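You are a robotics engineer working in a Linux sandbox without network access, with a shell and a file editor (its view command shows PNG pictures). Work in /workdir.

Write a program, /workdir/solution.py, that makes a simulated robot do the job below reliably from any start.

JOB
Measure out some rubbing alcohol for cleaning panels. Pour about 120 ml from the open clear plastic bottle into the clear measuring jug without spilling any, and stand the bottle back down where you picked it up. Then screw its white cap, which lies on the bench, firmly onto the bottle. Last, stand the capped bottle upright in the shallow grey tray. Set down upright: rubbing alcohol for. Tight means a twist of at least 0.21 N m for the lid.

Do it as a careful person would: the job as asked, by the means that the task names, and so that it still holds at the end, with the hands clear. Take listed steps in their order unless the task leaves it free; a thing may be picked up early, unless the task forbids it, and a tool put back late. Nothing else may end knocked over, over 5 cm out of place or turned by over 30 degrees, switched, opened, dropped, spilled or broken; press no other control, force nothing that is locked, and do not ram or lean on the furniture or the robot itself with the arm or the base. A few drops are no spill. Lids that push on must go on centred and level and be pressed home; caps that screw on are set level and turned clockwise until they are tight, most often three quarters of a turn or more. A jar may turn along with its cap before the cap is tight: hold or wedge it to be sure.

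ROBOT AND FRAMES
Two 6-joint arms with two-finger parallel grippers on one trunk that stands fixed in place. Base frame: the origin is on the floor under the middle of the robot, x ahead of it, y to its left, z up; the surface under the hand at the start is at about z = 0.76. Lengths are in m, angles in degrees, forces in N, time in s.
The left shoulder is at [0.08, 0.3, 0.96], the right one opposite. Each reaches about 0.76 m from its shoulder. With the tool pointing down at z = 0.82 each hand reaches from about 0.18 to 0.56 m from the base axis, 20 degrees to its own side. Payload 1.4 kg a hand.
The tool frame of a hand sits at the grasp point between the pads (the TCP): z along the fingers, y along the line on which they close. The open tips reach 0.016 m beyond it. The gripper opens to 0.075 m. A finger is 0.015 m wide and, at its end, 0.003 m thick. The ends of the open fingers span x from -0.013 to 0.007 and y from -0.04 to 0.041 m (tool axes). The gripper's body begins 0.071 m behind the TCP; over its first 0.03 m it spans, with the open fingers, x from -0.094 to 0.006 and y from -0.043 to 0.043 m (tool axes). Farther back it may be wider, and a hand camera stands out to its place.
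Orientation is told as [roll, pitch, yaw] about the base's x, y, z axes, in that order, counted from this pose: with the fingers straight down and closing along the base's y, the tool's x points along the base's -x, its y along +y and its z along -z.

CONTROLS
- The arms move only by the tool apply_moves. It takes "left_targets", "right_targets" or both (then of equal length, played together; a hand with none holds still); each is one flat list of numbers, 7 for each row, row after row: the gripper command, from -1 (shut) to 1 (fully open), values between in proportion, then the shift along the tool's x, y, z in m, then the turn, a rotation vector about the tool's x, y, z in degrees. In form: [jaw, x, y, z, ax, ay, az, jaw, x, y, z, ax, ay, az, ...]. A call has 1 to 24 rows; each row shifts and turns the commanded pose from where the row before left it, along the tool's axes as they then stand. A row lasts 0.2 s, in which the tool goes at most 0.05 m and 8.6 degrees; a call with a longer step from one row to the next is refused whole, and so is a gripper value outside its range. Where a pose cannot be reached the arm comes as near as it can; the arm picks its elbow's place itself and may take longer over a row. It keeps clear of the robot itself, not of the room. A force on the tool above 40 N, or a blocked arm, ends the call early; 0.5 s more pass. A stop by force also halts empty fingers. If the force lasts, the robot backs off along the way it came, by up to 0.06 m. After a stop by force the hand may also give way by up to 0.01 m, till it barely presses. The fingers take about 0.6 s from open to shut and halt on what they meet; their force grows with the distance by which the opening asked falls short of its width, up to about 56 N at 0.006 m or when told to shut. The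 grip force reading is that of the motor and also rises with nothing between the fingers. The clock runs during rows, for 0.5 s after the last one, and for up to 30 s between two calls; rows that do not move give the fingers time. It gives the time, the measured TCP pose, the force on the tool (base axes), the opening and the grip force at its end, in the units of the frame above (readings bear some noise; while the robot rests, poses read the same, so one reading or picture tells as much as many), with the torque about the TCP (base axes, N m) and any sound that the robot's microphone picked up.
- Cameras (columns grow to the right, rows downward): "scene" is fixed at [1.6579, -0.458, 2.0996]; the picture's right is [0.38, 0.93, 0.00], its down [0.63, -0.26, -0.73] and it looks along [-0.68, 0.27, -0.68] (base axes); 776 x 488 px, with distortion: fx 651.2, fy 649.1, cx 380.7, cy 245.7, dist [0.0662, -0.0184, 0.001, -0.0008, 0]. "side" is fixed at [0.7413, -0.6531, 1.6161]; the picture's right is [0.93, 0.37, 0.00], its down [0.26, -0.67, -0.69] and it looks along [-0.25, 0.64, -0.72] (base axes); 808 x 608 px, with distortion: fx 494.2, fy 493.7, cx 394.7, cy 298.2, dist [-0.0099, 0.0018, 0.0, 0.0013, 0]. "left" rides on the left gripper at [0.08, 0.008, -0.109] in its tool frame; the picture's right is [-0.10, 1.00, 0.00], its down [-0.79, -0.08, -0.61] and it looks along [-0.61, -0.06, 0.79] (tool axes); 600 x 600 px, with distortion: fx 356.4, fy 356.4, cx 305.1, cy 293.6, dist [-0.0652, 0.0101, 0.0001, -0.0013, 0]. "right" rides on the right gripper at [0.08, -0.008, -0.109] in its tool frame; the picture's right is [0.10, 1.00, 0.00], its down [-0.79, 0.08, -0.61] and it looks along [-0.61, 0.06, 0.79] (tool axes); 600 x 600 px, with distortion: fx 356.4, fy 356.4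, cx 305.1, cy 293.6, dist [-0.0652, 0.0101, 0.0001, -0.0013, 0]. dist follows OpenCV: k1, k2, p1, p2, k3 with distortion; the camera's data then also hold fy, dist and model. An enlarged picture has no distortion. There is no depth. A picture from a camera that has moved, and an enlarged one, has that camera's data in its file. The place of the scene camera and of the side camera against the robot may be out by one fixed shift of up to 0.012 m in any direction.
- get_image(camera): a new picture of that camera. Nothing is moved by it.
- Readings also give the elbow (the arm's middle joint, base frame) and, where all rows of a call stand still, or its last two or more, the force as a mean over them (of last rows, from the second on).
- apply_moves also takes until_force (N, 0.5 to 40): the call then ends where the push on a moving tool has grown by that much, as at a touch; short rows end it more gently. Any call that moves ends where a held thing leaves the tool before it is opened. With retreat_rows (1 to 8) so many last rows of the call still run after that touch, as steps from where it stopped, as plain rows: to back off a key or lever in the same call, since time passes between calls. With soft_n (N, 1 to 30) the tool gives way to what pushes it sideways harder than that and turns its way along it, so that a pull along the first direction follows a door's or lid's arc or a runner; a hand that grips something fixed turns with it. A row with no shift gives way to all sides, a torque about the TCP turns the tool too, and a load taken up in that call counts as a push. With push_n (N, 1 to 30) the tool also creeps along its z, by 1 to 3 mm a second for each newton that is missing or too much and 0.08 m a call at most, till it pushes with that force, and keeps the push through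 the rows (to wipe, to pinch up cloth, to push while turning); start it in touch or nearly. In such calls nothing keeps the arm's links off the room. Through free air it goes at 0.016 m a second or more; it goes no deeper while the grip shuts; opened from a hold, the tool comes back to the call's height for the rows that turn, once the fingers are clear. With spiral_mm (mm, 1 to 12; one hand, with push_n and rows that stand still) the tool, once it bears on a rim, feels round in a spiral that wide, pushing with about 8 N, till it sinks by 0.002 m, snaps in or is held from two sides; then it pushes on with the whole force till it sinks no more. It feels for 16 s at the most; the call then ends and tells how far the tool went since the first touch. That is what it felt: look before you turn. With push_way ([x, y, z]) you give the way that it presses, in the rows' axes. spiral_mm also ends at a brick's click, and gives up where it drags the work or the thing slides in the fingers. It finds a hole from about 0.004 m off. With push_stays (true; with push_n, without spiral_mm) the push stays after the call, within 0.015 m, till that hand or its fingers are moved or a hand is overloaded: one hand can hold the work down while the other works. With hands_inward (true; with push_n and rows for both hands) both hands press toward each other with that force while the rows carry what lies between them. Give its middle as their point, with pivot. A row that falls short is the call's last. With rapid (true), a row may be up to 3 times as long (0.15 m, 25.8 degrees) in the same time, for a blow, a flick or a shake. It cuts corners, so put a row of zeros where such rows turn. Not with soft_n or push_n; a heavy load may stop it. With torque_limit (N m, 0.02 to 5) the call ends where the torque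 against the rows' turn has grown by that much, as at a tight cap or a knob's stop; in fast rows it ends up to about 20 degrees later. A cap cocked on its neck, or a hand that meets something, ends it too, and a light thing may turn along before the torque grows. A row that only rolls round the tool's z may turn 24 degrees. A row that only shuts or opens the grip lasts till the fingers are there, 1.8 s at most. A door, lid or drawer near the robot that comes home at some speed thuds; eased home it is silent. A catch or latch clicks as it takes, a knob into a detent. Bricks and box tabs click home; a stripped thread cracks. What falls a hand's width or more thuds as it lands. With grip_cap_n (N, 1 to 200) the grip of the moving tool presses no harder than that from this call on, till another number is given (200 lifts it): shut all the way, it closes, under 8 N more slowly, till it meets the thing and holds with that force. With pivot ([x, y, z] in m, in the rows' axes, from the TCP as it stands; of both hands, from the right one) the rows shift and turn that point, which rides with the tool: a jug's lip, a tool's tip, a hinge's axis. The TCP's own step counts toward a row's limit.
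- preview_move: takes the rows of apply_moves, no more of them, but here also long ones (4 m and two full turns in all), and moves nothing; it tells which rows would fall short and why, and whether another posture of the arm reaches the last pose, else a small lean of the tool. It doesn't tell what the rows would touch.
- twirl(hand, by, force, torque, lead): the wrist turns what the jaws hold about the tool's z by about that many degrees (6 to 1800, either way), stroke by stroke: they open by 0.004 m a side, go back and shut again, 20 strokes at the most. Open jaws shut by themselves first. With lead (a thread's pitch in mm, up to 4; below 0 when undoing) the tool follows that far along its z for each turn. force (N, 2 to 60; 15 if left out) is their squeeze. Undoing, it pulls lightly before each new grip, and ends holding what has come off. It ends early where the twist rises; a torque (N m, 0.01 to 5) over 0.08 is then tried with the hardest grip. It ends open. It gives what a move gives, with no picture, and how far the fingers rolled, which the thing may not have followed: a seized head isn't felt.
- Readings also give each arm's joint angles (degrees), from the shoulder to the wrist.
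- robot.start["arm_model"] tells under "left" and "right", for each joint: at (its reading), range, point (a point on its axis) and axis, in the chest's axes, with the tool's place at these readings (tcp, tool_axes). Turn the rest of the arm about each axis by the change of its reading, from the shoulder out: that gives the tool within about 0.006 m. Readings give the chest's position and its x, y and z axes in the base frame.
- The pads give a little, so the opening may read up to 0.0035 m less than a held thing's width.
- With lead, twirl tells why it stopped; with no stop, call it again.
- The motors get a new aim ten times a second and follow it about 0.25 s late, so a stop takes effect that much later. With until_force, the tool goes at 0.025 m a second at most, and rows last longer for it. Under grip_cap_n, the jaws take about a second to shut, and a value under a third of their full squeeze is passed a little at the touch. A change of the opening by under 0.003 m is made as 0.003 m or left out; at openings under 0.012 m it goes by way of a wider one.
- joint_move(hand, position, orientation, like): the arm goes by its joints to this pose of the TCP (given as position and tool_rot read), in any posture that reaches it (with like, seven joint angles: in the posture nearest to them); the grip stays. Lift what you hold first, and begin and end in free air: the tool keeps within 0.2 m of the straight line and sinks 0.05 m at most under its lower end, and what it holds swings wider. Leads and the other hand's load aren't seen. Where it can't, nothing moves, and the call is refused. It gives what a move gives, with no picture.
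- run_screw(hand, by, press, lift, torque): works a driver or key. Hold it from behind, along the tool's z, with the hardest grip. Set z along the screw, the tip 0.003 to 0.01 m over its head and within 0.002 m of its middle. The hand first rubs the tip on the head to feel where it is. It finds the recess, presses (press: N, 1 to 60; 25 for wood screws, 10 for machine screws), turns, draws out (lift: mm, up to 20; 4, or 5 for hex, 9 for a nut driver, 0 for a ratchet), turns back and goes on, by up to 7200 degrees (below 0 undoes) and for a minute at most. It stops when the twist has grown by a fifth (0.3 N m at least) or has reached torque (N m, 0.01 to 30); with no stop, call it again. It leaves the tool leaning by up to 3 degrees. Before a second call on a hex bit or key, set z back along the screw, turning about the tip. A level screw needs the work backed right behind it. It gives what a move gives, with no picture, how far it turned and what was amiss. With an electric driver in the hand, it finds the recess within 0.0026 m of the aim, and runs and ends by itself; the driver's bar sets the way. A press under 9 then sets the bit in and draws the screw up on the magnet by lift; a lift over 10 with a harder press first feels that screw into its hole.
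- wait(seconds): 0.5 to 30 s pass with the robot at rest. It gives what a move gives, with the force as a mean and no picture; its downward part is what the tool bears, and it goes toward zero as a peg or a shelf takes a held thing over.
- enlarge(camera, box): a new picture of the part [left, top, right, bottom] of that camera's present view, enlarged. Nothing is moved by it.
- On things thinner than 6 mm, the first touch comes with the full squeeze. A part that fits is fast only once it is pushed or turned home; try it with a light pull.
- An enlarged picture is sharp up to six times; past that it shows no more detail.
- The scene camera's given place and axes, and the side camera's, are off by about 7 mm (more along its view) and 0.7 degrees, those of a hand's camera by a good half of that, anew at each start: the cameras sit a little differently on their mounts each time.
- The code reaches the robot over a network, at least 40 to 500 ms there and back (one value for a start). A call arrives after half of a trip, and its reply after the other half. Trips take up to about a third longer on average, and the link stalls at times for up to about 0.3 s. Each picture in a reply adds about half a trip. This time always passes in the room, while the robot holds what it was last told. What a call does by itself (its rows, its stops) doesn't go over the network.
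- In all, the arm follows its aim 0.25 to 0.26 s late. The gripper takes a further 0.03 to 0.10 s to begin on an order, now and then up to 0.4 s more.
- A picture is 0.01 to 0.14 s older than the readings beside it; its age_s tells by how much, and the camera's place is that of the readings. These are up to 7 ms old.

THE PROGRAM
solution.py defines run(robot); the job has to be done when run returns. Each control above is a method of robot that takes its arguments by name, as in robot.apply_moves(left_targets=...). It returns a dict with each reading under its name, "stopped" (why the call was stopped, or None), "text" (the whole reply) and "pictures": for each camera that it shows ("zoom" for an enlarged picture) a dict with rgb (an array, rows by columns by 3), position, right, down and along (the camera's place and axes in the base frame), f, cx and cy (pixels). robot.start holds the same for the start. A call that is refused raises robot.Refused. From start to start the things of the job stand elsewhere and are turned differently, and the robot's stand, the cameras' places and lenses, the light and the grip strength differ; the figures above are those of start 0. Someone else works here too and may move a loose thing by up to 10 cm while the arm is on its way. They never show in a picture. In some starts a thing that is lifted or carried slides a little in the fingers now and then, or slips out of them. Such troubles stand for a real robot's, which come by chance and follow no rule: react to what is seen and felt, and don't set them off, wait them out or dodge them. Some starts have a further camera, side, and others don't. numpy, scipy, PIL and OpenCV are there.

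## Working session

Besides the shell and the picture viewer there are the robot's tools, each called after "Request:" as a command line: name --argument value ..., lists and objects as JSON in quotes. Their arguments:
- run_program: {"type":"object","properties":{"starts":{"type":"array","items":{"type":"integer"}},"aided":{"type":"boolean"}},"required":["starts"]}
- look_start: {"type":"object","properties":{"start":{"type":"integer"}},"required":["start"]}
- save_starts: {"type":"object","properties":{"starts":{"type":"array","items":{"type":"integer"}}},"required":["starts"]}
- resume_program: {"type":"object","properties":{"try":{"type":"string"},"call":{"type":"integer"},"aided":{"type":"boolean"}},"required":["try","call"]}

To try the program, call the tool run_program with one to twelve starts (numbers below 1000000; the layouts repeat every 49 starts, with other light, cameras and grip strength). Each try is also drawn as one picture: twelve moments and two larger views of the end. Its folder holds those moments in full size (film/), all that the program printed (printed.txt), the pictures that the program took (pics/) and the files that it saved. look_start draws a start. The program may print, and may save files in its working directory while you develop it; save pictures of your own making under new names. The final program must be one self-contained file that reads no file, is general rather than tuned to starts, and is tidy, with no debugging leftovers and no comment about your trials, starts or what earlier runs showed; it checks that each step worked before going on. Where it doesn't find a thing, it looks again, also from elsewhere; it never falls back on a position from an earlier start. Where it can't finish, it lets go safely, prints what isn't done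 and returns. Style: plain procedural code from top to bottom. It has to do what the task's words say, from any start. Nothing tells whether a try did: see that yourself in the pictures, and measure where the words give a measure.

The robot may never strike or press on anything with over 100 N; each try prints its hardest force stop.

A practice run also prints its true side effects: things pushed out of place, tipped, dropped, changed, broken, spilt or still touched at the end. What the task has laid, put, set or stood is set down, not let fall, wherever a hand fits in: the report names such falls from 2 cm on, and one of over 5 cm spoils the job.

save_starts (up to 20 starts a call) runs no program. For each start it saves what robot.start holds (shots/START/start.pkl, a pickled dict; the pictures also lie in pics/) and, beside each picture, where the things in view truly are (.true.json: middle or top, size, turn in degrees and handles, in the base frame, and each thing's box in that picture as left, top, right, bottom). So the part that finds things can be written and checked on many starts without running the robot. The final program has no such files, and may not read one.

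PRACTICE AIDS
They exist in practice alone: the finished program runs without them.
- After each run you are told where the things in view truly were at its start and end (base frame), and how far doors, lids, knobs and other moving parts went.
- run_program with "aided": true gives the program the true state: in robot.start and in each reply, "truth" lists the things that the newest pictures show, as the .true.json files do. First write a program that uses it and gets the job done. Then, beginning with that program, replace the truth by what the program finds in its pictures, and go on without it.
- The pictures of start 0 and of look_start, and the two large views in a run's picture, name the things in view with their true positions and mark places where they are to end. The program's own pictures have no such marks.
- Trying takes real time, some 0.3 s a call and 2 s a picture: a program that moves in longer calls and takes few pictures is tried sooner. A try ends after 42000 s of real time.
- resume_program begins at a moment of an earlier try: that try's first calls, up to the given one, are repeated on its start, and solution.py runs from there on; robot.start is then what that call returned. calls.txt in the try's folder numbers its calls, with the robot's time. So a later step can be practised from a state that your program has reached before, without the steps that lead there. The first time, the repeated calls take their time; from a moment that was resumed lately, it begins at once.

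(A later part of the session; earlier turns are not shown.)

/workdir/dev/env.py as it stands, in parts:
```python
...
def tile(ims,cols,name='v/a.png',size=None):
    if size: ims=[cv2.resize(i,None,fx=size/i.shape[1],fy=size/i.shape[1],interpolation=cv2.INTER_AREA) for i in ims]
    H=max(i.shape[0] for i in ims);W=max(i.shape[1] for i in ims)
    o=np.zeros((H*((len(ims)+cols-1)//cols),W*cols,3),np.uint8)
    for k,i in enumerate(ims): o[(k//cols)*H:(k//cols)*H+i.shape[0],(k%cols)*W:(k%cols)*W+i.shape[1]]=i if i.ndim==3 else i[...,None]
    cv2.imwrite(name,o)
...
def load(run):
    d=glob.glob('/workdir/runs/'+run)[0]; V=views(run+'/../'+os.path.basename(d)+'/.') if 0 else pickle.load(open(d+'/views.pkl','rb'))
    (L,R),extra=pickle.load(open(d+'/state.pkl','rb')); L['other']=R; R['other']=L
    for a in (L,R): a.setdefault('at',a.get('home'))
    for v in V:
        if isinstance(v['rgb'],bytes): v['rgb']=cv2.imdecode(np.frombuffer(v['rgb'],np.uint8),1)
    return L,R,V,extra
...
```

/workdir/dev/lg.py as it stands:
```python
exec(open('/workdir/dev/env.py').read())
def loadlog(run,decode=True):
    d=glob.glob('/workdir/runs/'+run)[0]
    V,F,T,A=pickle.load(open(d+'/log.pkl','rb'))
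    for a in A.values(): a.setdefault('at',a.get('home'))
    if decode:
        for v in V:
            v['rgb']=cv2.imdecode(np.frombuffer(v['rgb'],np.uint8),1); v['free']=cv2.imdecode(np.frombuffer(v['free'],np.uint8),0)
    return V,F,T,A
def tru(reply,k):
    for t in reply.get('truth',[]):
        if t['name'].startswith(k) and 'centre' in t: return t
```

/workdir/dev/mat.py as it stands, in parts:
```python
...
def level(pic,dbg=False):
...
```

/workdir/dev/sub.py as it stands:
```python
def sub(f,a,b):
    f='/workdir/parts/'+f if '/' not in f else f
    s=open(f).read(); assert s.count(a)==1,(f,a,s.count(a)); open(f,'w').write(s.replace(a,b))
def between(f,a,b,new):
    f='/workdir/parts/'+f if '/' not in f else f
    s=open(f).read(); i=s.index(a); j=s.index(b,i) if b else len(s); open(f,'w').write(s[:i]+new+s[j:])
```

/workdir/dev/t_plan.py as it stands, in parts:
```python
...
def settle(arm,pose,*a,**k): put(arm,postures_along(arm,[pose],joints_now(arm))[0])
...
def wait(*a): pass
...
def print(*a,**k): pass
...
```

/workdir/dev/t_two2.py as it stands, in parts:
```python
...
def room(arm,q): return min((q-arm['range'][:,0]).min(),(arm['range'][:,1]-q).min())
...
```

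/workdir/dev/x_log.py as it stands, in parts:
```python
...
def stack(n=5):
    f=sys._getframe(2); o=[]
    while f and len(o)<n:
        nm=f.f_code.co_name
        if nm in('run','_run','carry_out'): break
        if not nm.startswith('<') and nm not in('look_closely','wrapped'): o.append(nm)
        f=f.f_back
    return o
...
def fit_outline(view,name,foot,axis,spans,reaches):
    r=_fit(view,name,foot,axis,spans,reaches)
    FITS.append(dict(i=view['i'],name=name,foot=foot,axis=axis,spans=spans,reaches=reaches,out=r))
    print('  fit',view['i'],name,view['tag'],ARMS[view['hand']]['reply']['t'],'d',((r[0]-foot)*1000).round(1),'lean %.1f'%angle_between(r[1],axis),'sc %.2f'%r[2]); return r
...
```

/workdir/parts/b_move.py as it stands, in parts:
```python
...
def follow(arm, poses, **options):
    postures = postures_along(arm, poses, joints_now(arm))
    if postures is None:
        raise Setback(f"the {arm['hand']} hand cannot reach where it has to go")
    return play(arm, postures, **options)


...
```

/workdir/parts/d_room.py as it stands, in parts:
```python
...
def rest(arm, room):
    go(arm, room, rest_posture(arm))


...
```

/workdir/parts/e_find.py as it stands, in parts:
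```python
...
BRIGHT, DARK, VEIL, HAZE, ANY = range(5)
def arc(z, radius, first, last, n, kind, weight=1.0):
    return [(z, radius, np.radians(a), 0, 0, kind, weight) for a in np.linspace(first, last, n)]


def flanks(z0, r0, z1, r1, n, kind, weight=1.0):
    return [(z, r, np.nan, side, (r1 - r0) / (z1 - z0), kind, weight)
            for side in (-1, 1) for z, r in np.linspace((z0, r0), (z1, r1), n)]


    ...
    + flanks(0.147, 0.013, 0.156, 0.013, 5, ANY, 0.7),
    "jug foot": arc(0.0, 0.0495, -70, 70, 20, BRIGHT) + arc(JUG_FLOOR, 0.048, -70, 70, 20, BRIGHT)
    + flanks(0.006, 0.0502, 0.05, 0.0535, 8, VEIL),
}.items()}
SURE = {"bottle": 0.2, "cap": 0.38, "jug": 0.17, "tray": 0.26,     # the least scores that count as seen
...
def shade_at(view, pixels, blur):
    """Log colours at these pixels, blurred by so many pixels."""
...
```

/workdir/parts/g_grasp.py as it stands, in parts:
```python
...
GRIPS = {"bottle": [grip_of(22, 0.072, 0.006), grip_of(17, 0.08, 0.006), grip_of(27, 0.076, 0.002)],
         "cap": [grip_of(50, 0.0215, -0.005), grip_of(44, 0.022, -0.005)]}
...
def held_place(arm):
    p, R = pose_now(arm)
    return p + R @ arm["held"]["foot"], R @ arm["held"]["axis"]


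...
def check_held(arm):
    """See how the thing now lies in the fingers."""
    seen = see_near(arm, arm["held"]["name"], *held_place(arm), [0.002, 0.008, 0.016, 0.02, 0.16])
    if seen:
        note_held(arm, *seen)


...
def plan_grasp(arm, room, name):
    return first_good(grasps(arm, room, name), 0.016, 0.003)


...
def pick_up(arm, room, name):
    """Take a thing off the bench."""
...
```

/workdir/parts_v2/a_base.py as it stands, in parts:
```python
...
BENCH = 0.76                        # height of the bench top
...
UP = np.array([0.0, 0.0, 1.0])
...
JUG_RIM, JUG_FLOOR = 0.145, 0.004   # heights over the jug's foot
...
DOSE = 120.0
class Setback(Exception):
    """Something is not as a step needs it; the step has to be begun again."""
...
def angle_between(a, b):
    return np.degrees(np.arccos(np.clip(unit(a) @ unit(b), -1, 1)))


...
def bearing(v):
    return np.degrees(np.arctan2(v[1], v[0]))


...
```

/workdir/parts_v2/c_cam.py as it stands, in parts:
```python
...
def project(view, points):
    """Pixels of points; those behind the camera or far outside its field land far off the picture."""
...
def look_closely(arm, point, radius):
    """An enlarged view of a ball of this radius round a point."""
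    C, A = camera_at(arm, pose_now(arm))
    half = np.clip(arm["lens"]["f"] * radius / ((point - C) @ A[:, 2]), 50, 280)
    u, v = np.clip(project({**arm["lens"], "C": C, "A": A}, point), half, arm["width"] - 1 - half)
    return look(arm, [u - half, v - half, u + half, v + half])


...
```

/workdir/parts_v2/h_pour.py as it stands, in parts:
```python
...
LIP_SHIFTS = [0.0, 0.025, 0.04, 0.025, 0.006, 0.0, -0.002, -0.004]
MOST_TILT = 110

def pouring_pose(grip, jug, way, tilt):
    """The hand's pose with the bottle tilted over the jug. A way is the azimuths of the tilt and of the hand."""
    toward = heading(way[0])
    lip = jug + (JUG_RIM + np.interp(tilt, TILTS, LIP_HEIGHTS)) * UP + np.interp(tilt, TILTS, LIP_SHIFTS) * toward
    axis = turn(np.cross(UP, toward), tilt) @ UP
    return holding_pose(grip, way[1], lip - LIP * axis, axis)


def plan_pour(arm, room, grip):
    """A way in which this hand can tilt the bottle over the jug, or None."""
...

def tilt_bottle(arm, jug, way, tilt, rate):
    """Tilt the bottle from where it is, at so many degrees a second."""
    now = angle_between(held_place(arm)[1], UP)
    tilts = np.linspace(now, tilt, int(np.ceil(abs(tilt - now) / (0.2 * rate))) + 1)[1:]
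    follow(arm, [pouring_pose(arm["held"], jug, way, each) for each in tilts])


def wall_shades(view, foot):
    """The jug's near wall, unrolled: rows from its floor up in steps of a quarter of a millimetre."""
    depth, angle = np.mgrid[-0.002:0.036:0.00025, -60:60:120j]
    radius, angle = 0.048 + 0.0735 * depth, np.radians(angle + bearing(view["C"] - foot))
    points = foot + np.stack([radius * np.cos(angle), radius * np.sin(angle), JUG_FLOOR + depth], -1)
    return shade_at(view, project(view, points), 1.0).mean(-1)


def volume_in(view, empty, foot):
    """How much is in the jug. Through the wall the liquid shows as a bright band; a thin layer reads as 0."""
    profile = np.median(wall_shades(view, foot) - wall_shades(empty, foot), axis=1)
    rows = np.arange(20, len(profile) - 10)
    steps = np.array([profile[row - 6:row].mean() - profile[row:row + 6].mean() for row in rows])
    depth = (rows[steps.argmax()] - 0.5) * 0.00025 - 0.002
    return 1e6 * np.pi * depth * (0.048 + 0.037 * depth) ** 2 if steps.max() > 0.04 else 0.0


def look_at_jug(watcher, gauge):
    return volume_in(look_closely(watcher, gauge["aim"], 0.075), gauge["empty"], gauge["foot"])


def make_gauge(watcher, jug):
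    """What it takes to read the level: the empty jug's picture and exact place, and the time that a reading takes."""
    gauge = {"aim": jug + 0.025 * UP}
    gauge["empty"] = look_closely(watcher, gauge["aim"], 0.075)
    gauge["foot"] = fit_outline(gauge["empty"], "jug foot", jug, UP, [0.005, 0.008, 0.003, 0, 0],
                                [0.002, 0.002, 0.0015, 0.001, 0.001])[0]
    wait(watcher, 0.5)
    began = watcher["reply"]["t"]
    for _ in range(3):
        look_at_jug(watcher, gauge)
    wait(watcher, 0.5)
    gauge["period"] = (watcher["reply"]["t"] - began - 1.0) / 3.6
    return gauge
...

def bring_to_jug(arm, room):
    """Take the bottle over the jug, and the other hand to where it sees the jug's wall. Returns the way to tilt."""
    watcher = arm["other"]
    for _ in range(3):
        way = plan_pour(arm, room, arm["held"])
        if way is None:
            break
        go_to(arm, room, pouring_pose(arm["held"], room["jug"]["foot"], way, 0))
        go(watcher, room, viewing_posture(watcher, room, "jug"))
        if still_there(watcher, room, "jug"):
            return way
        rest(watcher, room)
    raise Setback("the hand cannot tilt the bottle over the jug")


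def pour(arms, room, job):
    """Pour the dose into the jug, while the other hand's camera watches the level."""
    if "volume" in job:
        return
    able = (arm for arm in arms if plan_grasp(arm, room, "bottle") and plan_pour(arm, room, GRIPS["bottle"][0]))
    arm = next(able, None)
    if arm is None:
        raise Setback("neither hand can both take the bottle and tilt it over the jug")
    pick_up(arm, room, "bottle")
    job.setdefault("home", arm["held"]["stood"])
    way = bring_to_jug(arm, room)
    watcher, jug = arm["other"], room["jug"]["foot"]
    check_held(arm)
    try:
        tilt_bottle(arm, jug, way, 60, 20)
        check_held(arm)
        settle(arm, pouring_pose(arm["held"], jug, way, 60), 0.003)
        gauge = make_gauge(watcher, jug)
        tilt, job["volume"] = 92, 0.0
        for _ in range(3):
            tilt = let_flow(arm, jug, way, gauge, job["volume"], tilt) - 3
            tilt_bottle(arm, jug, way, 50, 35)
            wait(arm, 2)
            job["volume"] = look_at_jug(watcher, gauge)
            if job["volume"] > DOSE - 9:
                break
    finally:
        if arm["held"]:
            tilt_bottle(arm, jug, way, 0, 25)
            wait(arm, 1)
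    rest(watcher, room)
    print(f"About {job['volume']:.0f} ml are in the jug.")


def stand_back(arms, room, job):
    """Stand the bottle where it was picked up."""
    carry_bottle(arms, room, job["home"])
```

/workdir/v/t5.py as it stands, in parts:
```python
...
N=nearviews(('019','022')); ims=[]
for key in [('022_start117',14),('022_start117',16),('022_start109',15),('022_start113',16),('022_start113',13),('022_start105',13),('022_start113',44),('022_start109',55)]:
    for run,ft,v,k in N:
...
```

View /workdir/v/a.png

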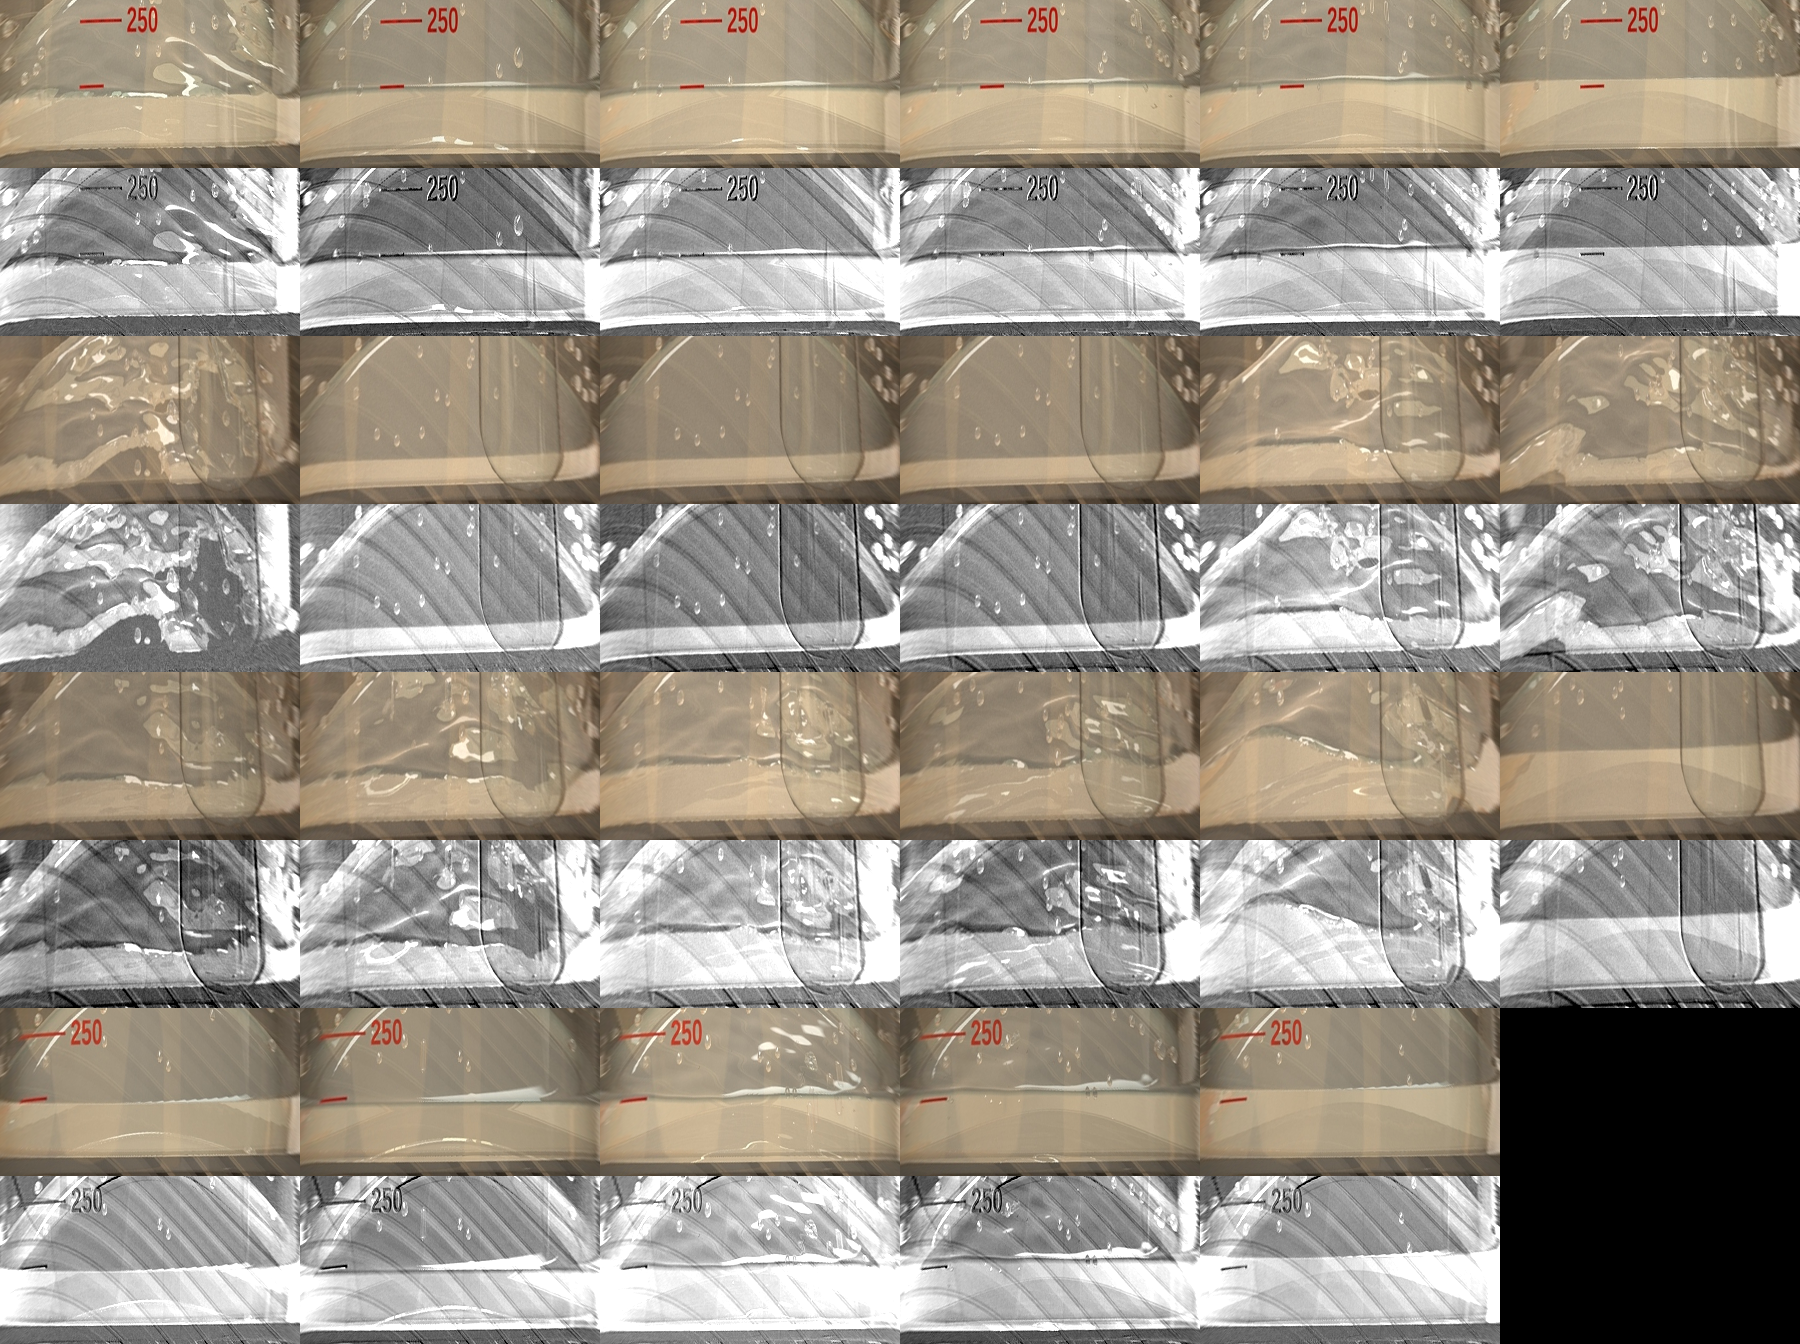

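```bash
cd /workdir && cat > dev/t_gauge.py <<'E'
exec(open('/workdir/dev/lg.py').read())
DEPTHS = np.arange(-0.006, 0.034, 0.00025)
def wall_shades(view, foot):
    depth, angle = np.meshgrid(DEPTHS, np.radians(np.linspace(-52, 52, 108) + bearing(view["C"] - foot)), indexing="ij")
    radius = 0.048 + 0.0735 * depth
    points = foot + np.stack([radius * np.cos(angle), radius * np.sin(angle), JUG_FLOOR + depth], -1)
    return shade_at(view, project(view, points), 1.0).mean(-1)
def band(view,empty,foot):
    strips=np.median((wall_shades(view,foot)-wall_shades(empty,foot)).reshape(len(DEPTHS),9,-1),axis=2)
    rows=np.arange(8,len(DEPTHS)-8)
    falls=np.array([strips[r-8:r].mean(0)-strips[r:r+8].mean(0) for r in rows])
    floor=rows[np.median(falls[DEPTHS[rows]<0.002],axis=1).argmin()]
    rows2=rows[rows>floor+12]
    sc=np.array([np.minimum(falls[r-8],strips[floor:r].mean(0)-strips[r:r+16].mean(0))+falls[r-8] for r in rows2])/2
    tops=rows2[sc.argmax(0)]; s=sc.max(0)
    return floor,tops,s,-np.median(falls[floor-8])
vol=lambda d:1e6*np.pi*d*(.048+.037*d)**2
if __name__=='__main__':
  for s in (109,113,116):
    e,G=pickle.load(open(f'v/g_019_start{s}.pkl','rb'))
    foot=fit_outline(e,'jug foot',np.r_[G[0]['gauge'][1][:2],BENCH],UP,[0.005,0.008,0.003,0,0],[0.002,0.002,0.0015,0.001,0.001])[0]
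    for g in G:
        t=time.time(); f,tops,sc,fs=band(g,e,foot); t=time.time()-t
        print(s,'floor %.2f (%.2f)'%(DEPTHS[f]*1000,fs),(DEPTHS[tops]*1000).round(1),'sc %.2f %.2f'%(np.median(sc),sc.min()),'band %.0f top %.0f'%(vol(np.median(DEPTHS[tops])-DEPTHS[f]),vol(np.median(DEPTHS[tops])+.001)),'%.3f'%t)
E
python3 dev/t_gauge.py
```

```text
109 floor -1.00 (0.21) [13.5 12.5 11.8 12.8 12.8 11.8 16.3 12.  11.8] sc 0.20 0.13 band 100 top 100 0.012
109 floor -2.50 (0.39) [13.3 13.  13.3 13.   1.8 16.  16.  13.  12.8] sc 0.16 0.09 band 115 top 104 0.012
109 floor -2.50 (0.38) [13.5 13.3 13.3 13.  12.3 16.  16.  13.  12.8] sc 0.16 0.09 band 117 top 105 0.012
109 floor -2.75 (0.36) [13.8 13.8 13.8 14.  13.  16.  16.  14.  13.8] sc 0.15 0.10 band 122 top 109 0.012
109 floor -2.75 (0.36) [14.  14.3 14.  15.  14.5 14.5 14.3 14.3 14.5] sc 0.16 0.10 band 126 top 113 0.013
109 floor -1.50 (0.24) [16.5 16.3 16.8 16.  16.  16.  16.  16.  16. ] sc 0.18 0.11 band 130 top 126 0.012
113 floor 1.75 (0.04) [ 7.   5.3  8.3 11.  25.8 12.   7.3  5.8 28. ] sc 0.10 0.03 band 48 top 68 0.009
113 floor -1.25 (0.24) [6.  5.8 5.8 5.5 5.5 5.8 5.8 5.8 5.8] sc 0.18 0.15 band 51 top 49 0.009
113 floor -1.25 (0.23) [29.3  6.   6.   5.8  5.8  5.8  5.8  6.   6. ] sc 0.17 0.16 band 53 top 51 0.009
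113 floor -1.00 (0.21) [29.3  6.3  6.   6.   5.8  6.   5.8  6.   6. ] sc 0.18 0.15 band 51 top 51 0.009
113 floor -1.00 (0.18) [28.3  9.3  9.3  9.3 15.5  7.5  6.8 10.3  6.5] sc 0.15 0.13 band 75 top 75 0.012
113 floor -0.75 (0.18) [30.8 14.3  6.3  5.5  5.8  7.8  8.3  9.8 29. ] sc 0.15 0.09 band 66 top 68 0.012
113 floor -0.75 (0.18) [31.8  9.5  9.5  9.8  9.   8.3  7.3  8.3 10.3] sc 0.16 0.10 band 75 top 77 0.014
113 floor -0.75 (0.17) [10.5 11.  10.8  9.8  9.8  9.5  9.8  8.   7.8] sc 0.17 0.10 band 77 top 79 0.012
113 floor -0.75 (0.17) [13.5 13.5 13.3 13.  15.3 12.3 11.8  9.8 10.3] sc 0.14 0.07 band 102 top 104 0.012
113 floor -1.00 (0.18) [13.8 13.5 13.3 13.5 11.8 12.3 24.  28.3 11.8] sc 0.15 0.11 band 107 top 107 0.012
113 floor -0.75 (0.18) [15.8 20.5 20.3 18.3 16.3 13.5 12.5 31.5  9. ] sc 0.15 0.03 band 126 top 128 0.013
113 floor -0.75 (0.16) [17.  17.3 17.  16.8 16.8 16.8 16.8 17.  17. ] sc 0.18 0.15 band 132 top 134 0.012
116 floor -1.25 (0.26) [12.8 12.8 12.5 12.8 13.  13.3 13.5 13.8 13.8] sc 0.19 0.12 band 105 top 104 0.010
116 floor -2.50 (0.38) [12.  11.8 11.8 14.8 14.8 15.  15.3 16.  11.8] sc 0.17 0.09 band 128 top 117 0.009
116 floor -2.75 (0.36) [13.3 13.  12.8 15.8 16.5 16.8 16.8 16.3 17.8] sc 0.19 0.10 band 142 top 128 0.009
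116 floor -2.50 (0.34) [18.  15.  14.3 17.8 17.5 17.3 17.8 18.  14. ] sc 0.16 0.09 band 149 top 138 0.010
116 floor -1.50 (0.22) [16.3 16.  16.  16.  16.3 16.5 16.8 17.  17. ] sc 0.18 0.13 band 132 top 128 0.009
```

```bash
cd /workdir && cat > dev/t_gauge.py <<'E'
exec(open('/workdir/dev/lg.py').read())
DEPTHS = np.arange(-0.007, 0.033, 0.00025)
def wall_shades(view, foot):
    depth, angle = np.meshgrid(DEPTHS, np.radians(np.linspace(-50, 50, 108) + bearing(view["C"] - foot)), indexing="ij")
    radius = 0.048 + 0.0735 * depth
    points = foot + np.stack([radius * np.cos(angle), radius * np.sin(angle), JUG_FLOOR + depth], -1)
    return shade_at(view, project(view, points), 1.0)
def band(view,empty,foot,w):
    change=(wall_shades(view,foot)-wall_shades(empty,foot))@w
    strips=np.median(change.reshape(len(DEPTHS),9,-1),axis=2)
    rows=np.arange(8,len(DEPTHS)-16)
    falls=np.array([strips[r-8:r].mean(0)-strips[r:r+8].mean(0) for r in rows])
    floor=rows[np.median(falls[DEPTHS[rows]<0.003],axis=1).argmin()]
    rows2=rows[rows>floor+12]
    sc=np.array([np.minimum(falls[r-8],np.median(strips[floor:r],0)-strips[r:r+16].mean(0))+falls[r-8] for r in rows2])/2
    tops=rows2[sc.argmax(0)]; s=sc.max(0)
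    return floor,tops,s,-np.median(falls[floor-8]),change
vol=lambda d:1e6*np.pi*d*(.048+.037*d)**2
if __name__=='__main__':
  ims=[]
  for s in (109,113,116):
    e,G=pickle.load(open(f'v/g_019_start{s}.pkl','rb'))
    foot=fit_outline(e,'jug foot',np.r_[G[0]['gauge'][1][:2],BENCH],UP,[0.005,0.008,0.003,0,0],[0.002,0.002,0.0015,0.001,0.001])[0]
    for g in G:
        o=[]
        for w in ([1,1,-1],[1.5,.5,-1.5]):
            f,tops,sc,fs,ch=band(g,e,foot,np.array(w))
            o.append('fl %.2f %s sc %.2f band %.0f top %.0f'%(DEPTHS[f]*1000,(DEPTHS[tops]*1000).round().astype(int),np.median(sc),vol(np.median(DEPTHS[tops])-DEPTHS[f]),vol(np.median(DEPTHS[tops])+.0012)))
        ims.append(cv2.resize(np.clip(110+(ch-np.median(ch))*500,0,255).astype(np.uint8)[::-1],None,fx=2,fy=1))
        print(s,' | '.join(o))
  tile(ims,6)
E
python3 dev/t_gauge.py
```

```text
109 fl -1.25 [13 13 12 13 13 12 17 12 12] sc 0.23 band 102 top 101 | fl -1.50 [13 12 12 12 11 11 12 12 12] sc 0.17 band 98 top 96
109 fl -2.50 [13 13 13 13 13 13 13 13 13] sc 0.21 band 113 top 103 | fl -2.75 [13 13 13 13 13 13 13 13 13] sc 0.18 band 117 top 105
109 fl -2.50 [14 13 13 13 13 13 13 13 13] sc 0.20 band 115 top 105 | fl -2.75 [13 13 13 13 13 13 13 13 13] sc 0.19 band 117 top 105
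109 fl -2.50 [14 14 14 14 13 14 14 14 14] sc 0.18 band 121 top 111 | fl -2.75 [14 14 14 14 14 14 14 14 14] sc 0.17 band 122 top 111
109 fl -2.50 [14 14 14 15 15 15 15 15 15] sc 0.21 band 126 top 116 | fl -2.75 [14 14 14 15 15 15 15 15 14] sc 0.18 band 128 top 116
109 fl -1.50 [17 17 16 16 16 16 16 16 16] sc 0.24 band 130 top 128 | fl -1.75 [17 17 16 16 16 16 16 16 16] sc 0.17 band 132 top 128
113 fl 1.75 [ 7  5  8 26 26 12  7  6 29] sc 0.12 band 48 top 69 | fl 2.25 [ 7  6  8 26 26 24  8  6  7] sc 0.08 band 38 top 64
113 fl -1.25 [6 6 6 6 6 6 6 6 6] sc 0.22 band 51 top 51 | fl -1.50 [6 6 6 6 6 6 6 6 6] sc 0.15 band 53 top 51
113 fl -1.25 [6 6 6 6 6 6 6 6 6] sc 0.22 band 51 top 51 | fl -1.50 [7 6 6 6 6 6 6 6 6] sc 0.15 band 55 top 53
113 fl -1.00 [7 6 6 6 6 6 6 6 6] sc 0.21 band 51 top 53 | fl -1.25 [7 6 6 6 6 6 6 6 6] sc 0.15 band 53 top 53
113 fl -1.00 [29  9  9  9 16  8  7 10  7] sc 0.18 band 75 top 77 | fl -1.50 [ 8  9  9  9 16  7  7  7  7] sc 0.13 band 72 top 69
113 fl -1.00 [15 14  6  6  6  8  8  9  5] sc 0.17 band 64 top 66 | fl -1.25 [15 14  6  5  6  7  8  6  5] sc 0.10 band 55 top 55
113 fl -1.00 [10 10  9 10  9  8  7  8  9] sc 0.19 band 72 top 73 | fl -1.00 [ 9 10  9  9  9  8  7  8  9] sc 0.12 band 70 top 71
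113 fl -1.00 [11 11 11 10 10 10 10  8  7] sc 0.20 band 79 top 81 | fl -1.25 [10 11 11 10  9  9 10  8  7] sc 0.14 band 79 top 79
113 fl -1.00 [14 14 13 13 15 12 12 10 10] sc 0.21 band 104 top 105 | fl -1.00 [13 14 13 13 14 12 12 10 10] sc 0.15 band 104 top 105
113 fl -1.00 [14 13 13 13 12 12 24 28 12] sc 0.20 band 105 top 107 | fl -1.75 [14 13 13 13 12 13 14 14 12] sc 0.15 band 111 top 107
113 fl -1.00 [20 21 20 18 16 14 13 12 27] sc 0.19 band 140 top 141 | fl -1.00 [20 21 20 17 16 13 13 12 27] sc 0.13 band 136 top 137
113 fl -0.75 [17 17 17 17 17 17 17 17 17] sc 0.23 band 132 top 135 | fl -0.75 [17 17 17 17 17 17 17 17 17] sc 0.16 band 132 top 135
116 fl -1.25 [13 13 13 13 13 13 13 14 14] sc 0.24 band 104 top 103 | fl -1.50 [13 13 13 13 13 13 13 13 13] sc 0.17 band 104 top 101
116 fl -2.50 [12 12 12 12 15 15 15 16 12] sc 0.19 band 107 top 97 | fl -2.50 [12 12 12 12 12 12 12 12 12] sc 0.16 band 105 top 96
116 fl -2.75 [13 13 13 13 13 17 14 13 13] sc 0.20 band 119 top 107 | fl -2.75 [29 13 13 13 13 14 14 13 13] sc 0.18 band 119 top 107
116 fl -2.50 [29 15 14 15 18 17 18 18 14] sc 0.19 band 147 top 137 | fl -2.75 [29 15 15 15 15 15 15 15 14] sc 0.18 band 128 top 116
116 fl -1.50 [16 16 16 16 16 16 17 17 17] sc 0.24 band 132 top 130 | fl -1.50 [29 16 16 16 16 16 16 16 16] sc 0.18 band 130 top 128
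```

```bash
cd /workdir && cat > dev/t_ctrl.py <<'E'
import numpy as np
def trial(rng,first,div,off,lead,rk,cap=30):
    tau=rng.uniform(1.3,3.5); slope=rng.uniform(6,9.5); v84=rng.uniform(-35,80); trip=rng.uniform(.04,.5)*1.15; bias=rng.normal(0,2); stick=rng.uniform(0,.8)
    piv=rng.random()<.2; tp=rng.uniform(2,14); dp=rng.uniform(-3,3)
    S=dict(t=0,V=0,th=60.,Q=0,live=0,pk=0,sl=0)
    def adv(T,to=None):
        n=max(1,int(T/.05)); a=S['th']
        for i in range(n):
            if to is not None: S['th']=a+(to-a)*(i+1)/n
            th=S['th']+(dp if piv and S['t']>tp else 0)
            e=v84+slope*(th-84)-S['V']; S['Q']=(e/tau+1.) if e>0 else 0; S['V']+=S['Q']*T/n; S['t']+=T/n; S['pk']=max(S['pk'],S['Q']); S['live']+=T/n*(e>-15)
            S['sl']=max(S['Q'],S['sl']*np.exp(-T/n/1.5))
    def tilt(to,rate):
        adv(trip/2+.25); adv(max(.2,abs(to-S['th'])/rate),to+rng.normal(0,stick/2)); adv(.25+trip/2); return S['t']
    def look():
        adv(trip/2); r=S['V']-.07*S['Q']+(bias+rng.normal(0,1+.7*S['sl']) if S['sl']>.3 else rng.normal(0,1)); adv(trip+.1); return r if S['V']>10 else 0
    th=first; vol=0; pulses=0
    for k in range(4):
        pulses+=1; before=S['t']; now=tilt(th,16); rate=0
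        while True:
            dt=now-before
            r=np.clip(look(),vol,vol+cap*dt); rate=.5*rate+.5*(r-vol)/dt; vol=r
            if vol+lead+rk*rate*min(dt,2.5)>120 or th>=110: break
            th=min(110,th+min(dt,2.5)*(120+off-vol)/div); before=now; now=tilt(th,13)
        tilt(60,35); adv(2.5); S['sl']=0; vol=look(); th-=2
        if vol>113: break
    return S['V'],S['live'],pulses,S['pk']
for P in [(84,55,10,0,1.5),(84,55,10,0,1.2),(84,65,10,0,1.2),(84,65,10,2,1.),(84,70,15,0,1.3),(84,80,20,0,1.3),(84,80,10,0,1.2),(84,100,25,0,1.3),(82,65,10,0,1.3),(84,65,5,0,1.2)]:
    rng=np.random.default_rng(0); R=np.array([trial(rng,*P) for _ in range(600)])
    print(P,'V',np.percentile(R[:,0],[0,1,10,50,90,99,100]).round(),'live %.1f pulses %.2f peak %.0f'%(R[:,1].mean(),R[:,2].mean(),np.percentile(R[:,3],90)))
E
python3 dev/t_ctrl.py
```

```text
(84, 55, 10, 0, 1.5) V [111. 112. 114. 119. 125. 133. 143.] live 14.1 pulses 1.87 peak 33
(84, 55, 10, 0, 1.2) V [111. 113. 115. 120. 126. 133. 140.] live 13.2 pulses 1.62 peak 32
(84, 65, 10, 0, 1.2) V [112. 113. 114. 119. 124. 130. 143.] live 15.8 pulses 1.60 peak 29
(84, 65, 10, 2, 1.0) V [112. 113. 114. 118. 123. 129. 143.] live 15.6 pulses 1.61 peak 30
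(84, 70, 15, 0, 1.3) V [110. 112. 114. 119. 124. 128. 134.] live 16.0 pulses 1.71 peak 30
(84, 80, 20, 0, 1.3) V [112. 113. 114. 119. 125. 130. 140.] live 16.7 pulses 1.68 peak 30
(84, 80, 10, 0, 1.2) V [110. 112. 114. 118. 123. 127. 135.] live 20.5 pulses 1.55 peak 30
(84, 100, 25, 0, 1.3) V [111. 112. 114. 118. 124. 129. 133.] live 19.2 pulses 1.62 peak 29
(82, 65, 10, 0, 1.3) V [111. 112. 114. 118. 123. 128. 134.] live 17.4 pulses 1.72 peak 28
(84, 65, 5, 0, 1.2) V [112. 112. 114. 118. 123. 127. 137.] live 19.2 pulses 1.67 peak 30
```

```bash
cd /workdir && cat > /tmp/t.py <<'E'
exec(open('/workdir/dev/t_gauge.py').read().split("if __name__")[0])
def band2(view,foot,w):
    strips=np.median((wall_shades(view,foot)@w).reshape(len(DEPTHS),9,-1),axis=2)
    rows=np.arange(8,len(DEPTHS)-16)
    falls=np.array([strips[r-8:r].mean(0)-strips[r:r+8].mean(0) for r in rows])
    cand=(DEPTHS[rows]<0.0025)&(DEPTHS[rows]>-0.0035)
    floor=rows[cand][np.median(falls[cand],axis=1).argmin()]
    rows2=rows[rows>floor+8]
    sc=np.array([np.minimum(falls[r-8],np.median(strips[floor:r],0)-strips[r:r+16].mean(0))+falls[r-8] for r in rows2])/2
    tops=rows2[sc.argmax(0)]; s=sc.max(0)
    return floor,tops,s,-np.median(falls[floor-8])
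w=np.array([1.4,.6,-1.3])
def rep(tag,g,foot):
    f,tops,sc,fs=band2(g,foot,w)
    print(tag,'fl %.2f (%.2f) %s sc %.2f band %.0f'%(DEPTHS[f]*1000,fs,(DEPTHS[tops]*1000).round().astype(int),np.median(sc),vol(np.median(DEPTHS[tops])-DEPTHS[f])))
ff=lambda e,f:fit_outline(e,'jug foot',np.r_[f[:2],BENCH],UP,[0.005,0.008,0.003,0,0],[0.002,0.002,0.0015,0.001,0.001])
for s in (109,113,116):
    e,G=pickle.load(open(f'v/g_019_start{s}.pkl','rb'))
    foot=ff(e,G[0]['gauge'][1])[0]; print('fit on full',ff(G[-1],G[0]['gauge'][1])[0]-foot)
    for g in [e]+G: rep(s,g,foot)
E=[]
for r in ('024_start105','024_start109','024_start113','024_start117','022_start105','022_start117','018_start0','018_start1'):
    V,F,T,A=loadlog(r)
    f=[f for f in F if f['name']=='jug foot']
    if f:
        e=V[f[0]['i']]; o=ff(e,f[0]['foot']); rep(r+' %.2f'%o[2],e,o[0]); E.append(bgr(e))
    del V
tile(E,4,size=400)
E
python3 /tmp/t.py
```

```text
fit on full [ 0.0128  0.0139 -0.011 ]
109 fl -0.25 (0.15) [29 28 16  2  2  2  2  2  2] sc 0.04 band 16
109 fl -0.75 (0.27) [13 12 16 12 11 12 12 12 12] sc 0.18 band 94
109 fl -2.75 (0.31) [13 13 16 13 13 13 13 13 13] sc 0.18 band 117
109 fl -3.00 (0.30) [13 13 16 13 13 13 13 13 13] sc 0.18 band 119
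109 fl -2.75 (0.29) [14 14 16 14 13 14 14 14 14] sc 0.18 band 124
109 fl -2.75 (0.29) [14 15 15 15 15 15 15 15 15] sc 0.21 band 128
109 fl -1.25 (0.26) [17 16 16 16 16 16 16 16 16] sc 0.22 band 128
fit on full [ 0.0098  0.015  -0.0101]
113 fl -0.25 (0.15) [ 3 29  2  2  2  2  7  2  2] sc 0.05 band 18
113 fl -0.75 (0.20) [ 7  5  8 11 13 24  3  5  2] sc 0.09 band 57
113 fl -1.25 (0.25) [6 6 6 6 6 6 6 6 6] sc 0.20 band 51
113 fl -1.00 (0.26) [6 6 6 6 6 6 6 6 6] sc 0.20 band 49
113 fl -1.00 (0.25) [7 6 6 6 6 6 6 6 6] sc 0.20 band 51
113 fl -0.75 (0.25) [ 9  9  9  9 16  7  7  7  7] sc 0.17 band 70
113 fl -0.50 (0.25) [13 14  6  6  6  8  8  9  5] sc 0.14 band 59
113 fl -0.75 (0.25) [11 10  9  9  9  8  7  8  9] sc 0.15 band 72
113 fl -0.50 (0.25) [11 11 11 10 10 10 10  8  7] sc 0.18 band 75
113 fl -0.75 (0.25) [13 14 13 13 15 12 12 10 10] sc 0.16 band 102
113 fl -0.75 (0.25) [14 14 13 13 12 13 14 28 12] sc 0.16 band 104
113 fl -0.75 (0.25) [20 21 20 18 16 14 13 12 28] sc 0.16 band 136
113 fl -0.75 (0.23) [17 17 17 17 17 17 17 17 17] sc 0.18 band 132
fit on full [ 0.0049  0.008  -0.0059]
116 fl -0.25 (0.16) [2 2 2 2 2 2 2 2 2] sc 0.05 band 16
116 fl -1.00 (0.32) [13 13 13 13 13 13 13 13 13] sc 0.17 band 102
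116 fl -2.50 (0.36) [12 12 12 12 12 12 12 12 12] sc 0.14 band 105
116 fl -2.50 (0.36) [14 13 13 13 13 14 14 14 13] sc 0.16 band 117
116 fl -2.50 (0.33) [15 15 15 15 15 15 15 15 14] sc 0.16 band 126
116 fl -1.00 (0.30) [16 16 16 16 16 16 16 17 16] sc 0.20 band 126
024_start105 0.15 fl -0.75 (0.16) [ 3 28  2 16  2  2  2  2 26] sc 0.02 band 22
024_start109 0.19 fl -0.25 (0.16) [24  2  2  2  2  2  2  2  2] sc 0.04 band 16
024_start113 0.14 fl -0.50 (0.18) [ 2  2 10  7  9  2  2  2  2] sc 0.04 band 20
024_start117 0.21 fl -0.50 (0.18) [21 28  2  2  2  2  2 15 15] sc 0.04 band 18
022_start105 0.24 fl -0.25 (0.18) [27  2  2  2  8  2  5  2 15] sc 0.04 band 18
022_start117 0.16 fl -0.25 (0.22) [2 2 2 2 2 2 2 2 3] sc 0.13 band 16
018_start0 0.21 fl -0.50 (0.15) [28 27  2 26  2 13  2  3  4] sc 0.05 band 31
018_start1 0.28 fl -0.50 (0.16) [26 13 12  2  2  2  2  2 23] sc 0.05 band 20
```

View /workdir/v/a.png

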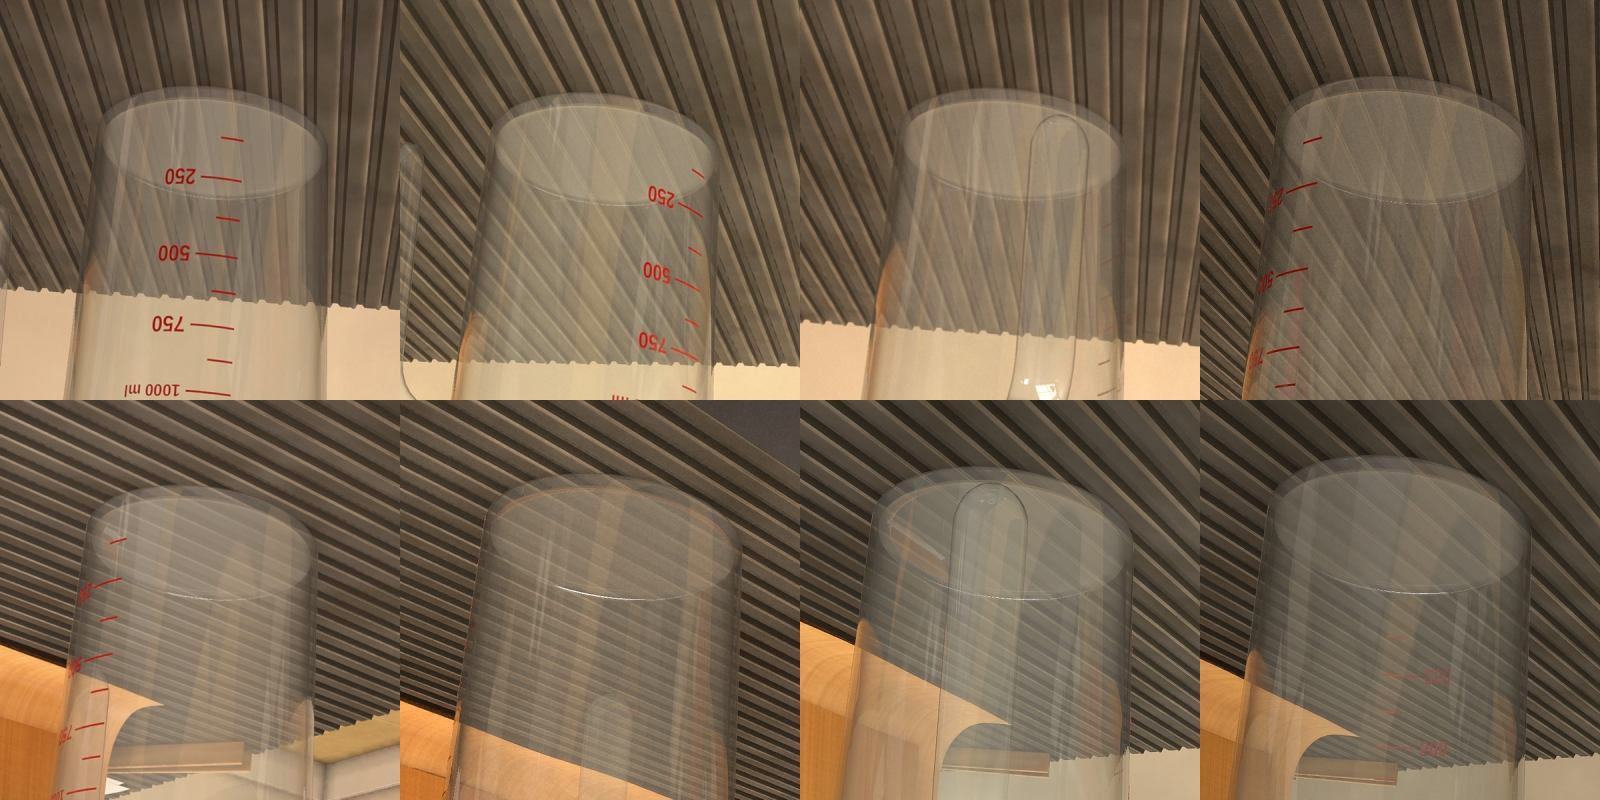

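```bash
cd /workdir && cp -r parts parts_v3 && cat > /tmp/e.py <<'E'
exec(open('/workdir/dev/sub.py').read())
between('h_pour.py','def tilt_bottle','def bring_to_jug','''def tilt_bottle(arm, jug, way, tilt, rate):
    """Tilt the bottle from where it is, at so many degrees a second."""
    now = angle_between(held_place(arm)[1], UP)
    tilts = np.linspace(now, tilt, int(abs(tilt - now) / (0.2 * rate)) + 2)[1:]
    follow(arm, [pouring_pose(arm["held"], jug, way, each) for each in tilts])


def volume_in(view, jug):
    """How much is in the jug. Through its near wall the liquid shows as a band that is brighter and warmer in colour.

    The wall is unrolled and cut into upright strips, so that waves even out. A thin layer reads as 0.
    """
    depths = np.arange(-0.008, 0.034, 0.00025)[:, None]
    angles, radii = np.radians(np.linspace(-50, 50, 108) + bearing(view["C"] - jug)), 0.048 + 0.0735 * depths
    wall = jug + np.stack([radii * np.cos(angles), radii * np.sin(angles), JUG_FLOOR + depths + 0 * angles], -1)
    strips = np.median((shade_at(view, project(view, wall), 1.0) @ [1.4, 0.6, -1.3]).reshape(len(depths), 9, -1), axis=2)

    def fall(row):
        return strips[row - 8:row].mean(0) - strips[row:row + 8].mean(0)

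    def band(row):
        return fall(row) + np.minimum(fall(row), np.median(strips[floor:row], 0) - strips[row:row + 16].mean(0))

    floor = min(range(12, 44), key=lambda row: np.median(fall(row)))
    if np.median(fall(floor)) > -0.05:
        raise Setback("the jug's floor is not in sight")
    bands = np.array([band(row) for row in range(floor + 8, len(depths) - 16)])
    depth = (np.median(bands.argmax(0)) + 8) * 0.00025
    return 1e6 * np.pi * depth * (0.048 + 0.037 * depth) ** 2 if np.median(bands.max(0)) > 0.15 else 0.0


def look_at_jug(watcher, jug):
    return volume_in(look_closely(watcher, jug + 0.025 * UP, 0.075), jug)


def let_flow(arm, jug, way, tilt, volume):
    """Tilt the bottle on, ever more slowly, until the dose is about to be in the jug. Returns the last tilt."""
    clock, rate = arm["reply"]["t"], 0.0
    tilt_bottle(arm, jug, way, tilt, 16)
    while tilt < MOST_TILT:
        passed, clock = min(arm["reply"]["t"] - clock, 2.5), arm["reply"]["t"]
        gain = np.clip(look_at_jug(arm["other"], jug) - volume, 0, 30 * passed)
        volume, rate = volume + gain, (rate + gain / passed) / 2
        if volume + 1.3 * rate * passed > DOSE:
            break
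        tilt = min(tilt + passed * (DOSE + 15 - volume) / 70, MOST_TILT)
        tilt_bottle(arm, jug, way, tilt, 13)
    return tilt


''')
between('h_pour.py','def pour(arms','def stand_back','''def pour(arms, room, job):
    """Pour the dose into the jug, while the other hand's camera watches the level."""
    able = (arm for arm in arms if plan_grasp(arm, room, "bottle") and plan_pour(arm, room, GRIPS["bottle"][0]))
    arm = next(able, None)
    if arm is None:
        raise Setback("neither hand can both take the bottle and tilt it over the jug")
    pick_up(arm, room, "bottle")
    job.setdefault("home", arm["held"]["stood"])
    way = bring_to_jug(arm, room)
    watcher, jug = arm["other"], room["jug"]["foot"]
    check_held(arm)
    try:
        tilt_bottle(arm, jug, way, 60, 20)
        check_held(arm)
        settle(arm, pouring_pose(arm["held"], jug, way, 60), 0.003)
        tilt, volume = FIRST_TILT, look_at_jug(watcher, jug)
        for _ in range(6):
            if volume < DOSE - 7:
                tilt = let_flow(arm, jug, way, tilt, volume) - 2
                tilt_bottle(arm, jug, way, 55, 35)
                wait(arm, 2.5)
                volume = look_at_jug(watcher, jug)
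    finally:
        if arm["held"]:
            tilt_bottle(arm, jug, way, 0, 25)
            wait(arm, 1.5)
    if volume < DOSE - 12:
        raise Setback(f"only about {volume:.0f} ml have come out of the bottle")
    print(f"About {volume:.0f} ml are in the jug.")


''')
sub('h_pour.py','MOST_TILT = 110','FIRST_TILT, MOST_TILT = 84, 110')
sub('h_pour.py','''    """Stand the bottle where it was picked up."""
''','''    """Stand the bottle where it was picked up."""
    for arm in arms:
        if arm["held"] is None:
            rest(arm, room)
''')
sub('e_find.py','''    "jug foot": arc(0.0, 0.0495, -70, 70, 20, BRIGHT) + arc(JUG_FLOOR, 0.048, -70, 70, 20, BRIGHT)
    + flanks(0.006, 0.0502, 0.05, 0.0535, 8, VEIL),
''','')
E
python3 /tmp/e.py; cat > /tmp/t.py <<'E'
exec(open('/workdir/dev/lg.py').read())
for r in ('019_start109','019_start113','019_start116','024_start105','024_start109','024_start113','024_start117','022_start105','022_start117','018_start0','018_start1'):
    V,F,T,A=loadlog(r)
    f=[f for f in F if f['name']=='jug foot'][0]
    G=[V[f['i']]]+[v for v in V if 'look_at_jug' in v['tag']][3:]
    print(r,[round(volume_in(g,f['foot'])) for g in G])
    for d in ([.003,0,0],[0,.003,0],[-.003,0,0],[0,-.003,0]):
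        if len(G)>1: print('    ',[round(volume_in(g,f['foot']+d)) for g in G])
    del V
E
python3 /tmp/t.py
```

```text
019_start109 [0, 94, 122, 122, 130, 138, 128]
     [0, 96, 119, 121, 128, 134, 130]
     [0, 102, 128, 130, 136, 144, 132]
     [0, 100, 126, 126, 134, 142, 132]
     [0, 98, 117, 119, 124, 132, 130]
019_start113 [0, 66, 49, 51, 49, 64, 57, 70, 75, 98, 102, 136, 132]
     [0, 92, 49, 49, 49, 64, 51, 66, 75, 96, 98, 130, 132]
     [0, 88, 51, 51, 51, 74, 60, 72, 77, 105, 107, 140, 136]
     [0, 64, 51, 51, 49, 74, 60, 72, 75, 104, 107, 138, 132]
     [0, 59, 49, 49, 48, 66, 48, 70, 75, 94, 100, 115, 134]
019_start116 [0, 104, 105, 117, 126, 130]
     [0, 102, 104, 119, 134, 136]
     [0, 107, 105, 117, 130, 132]
     [0, 102, 105, 121, 130, 128]
     [0, 107, 105, 117, 128, 132]
024_start105 [0]
024_start109 [0]
024_start113 [0]
024_start117 [0]
022_start105 [0]
022_start117 [22]
018_start0 [0]
018_start1 [0]
```

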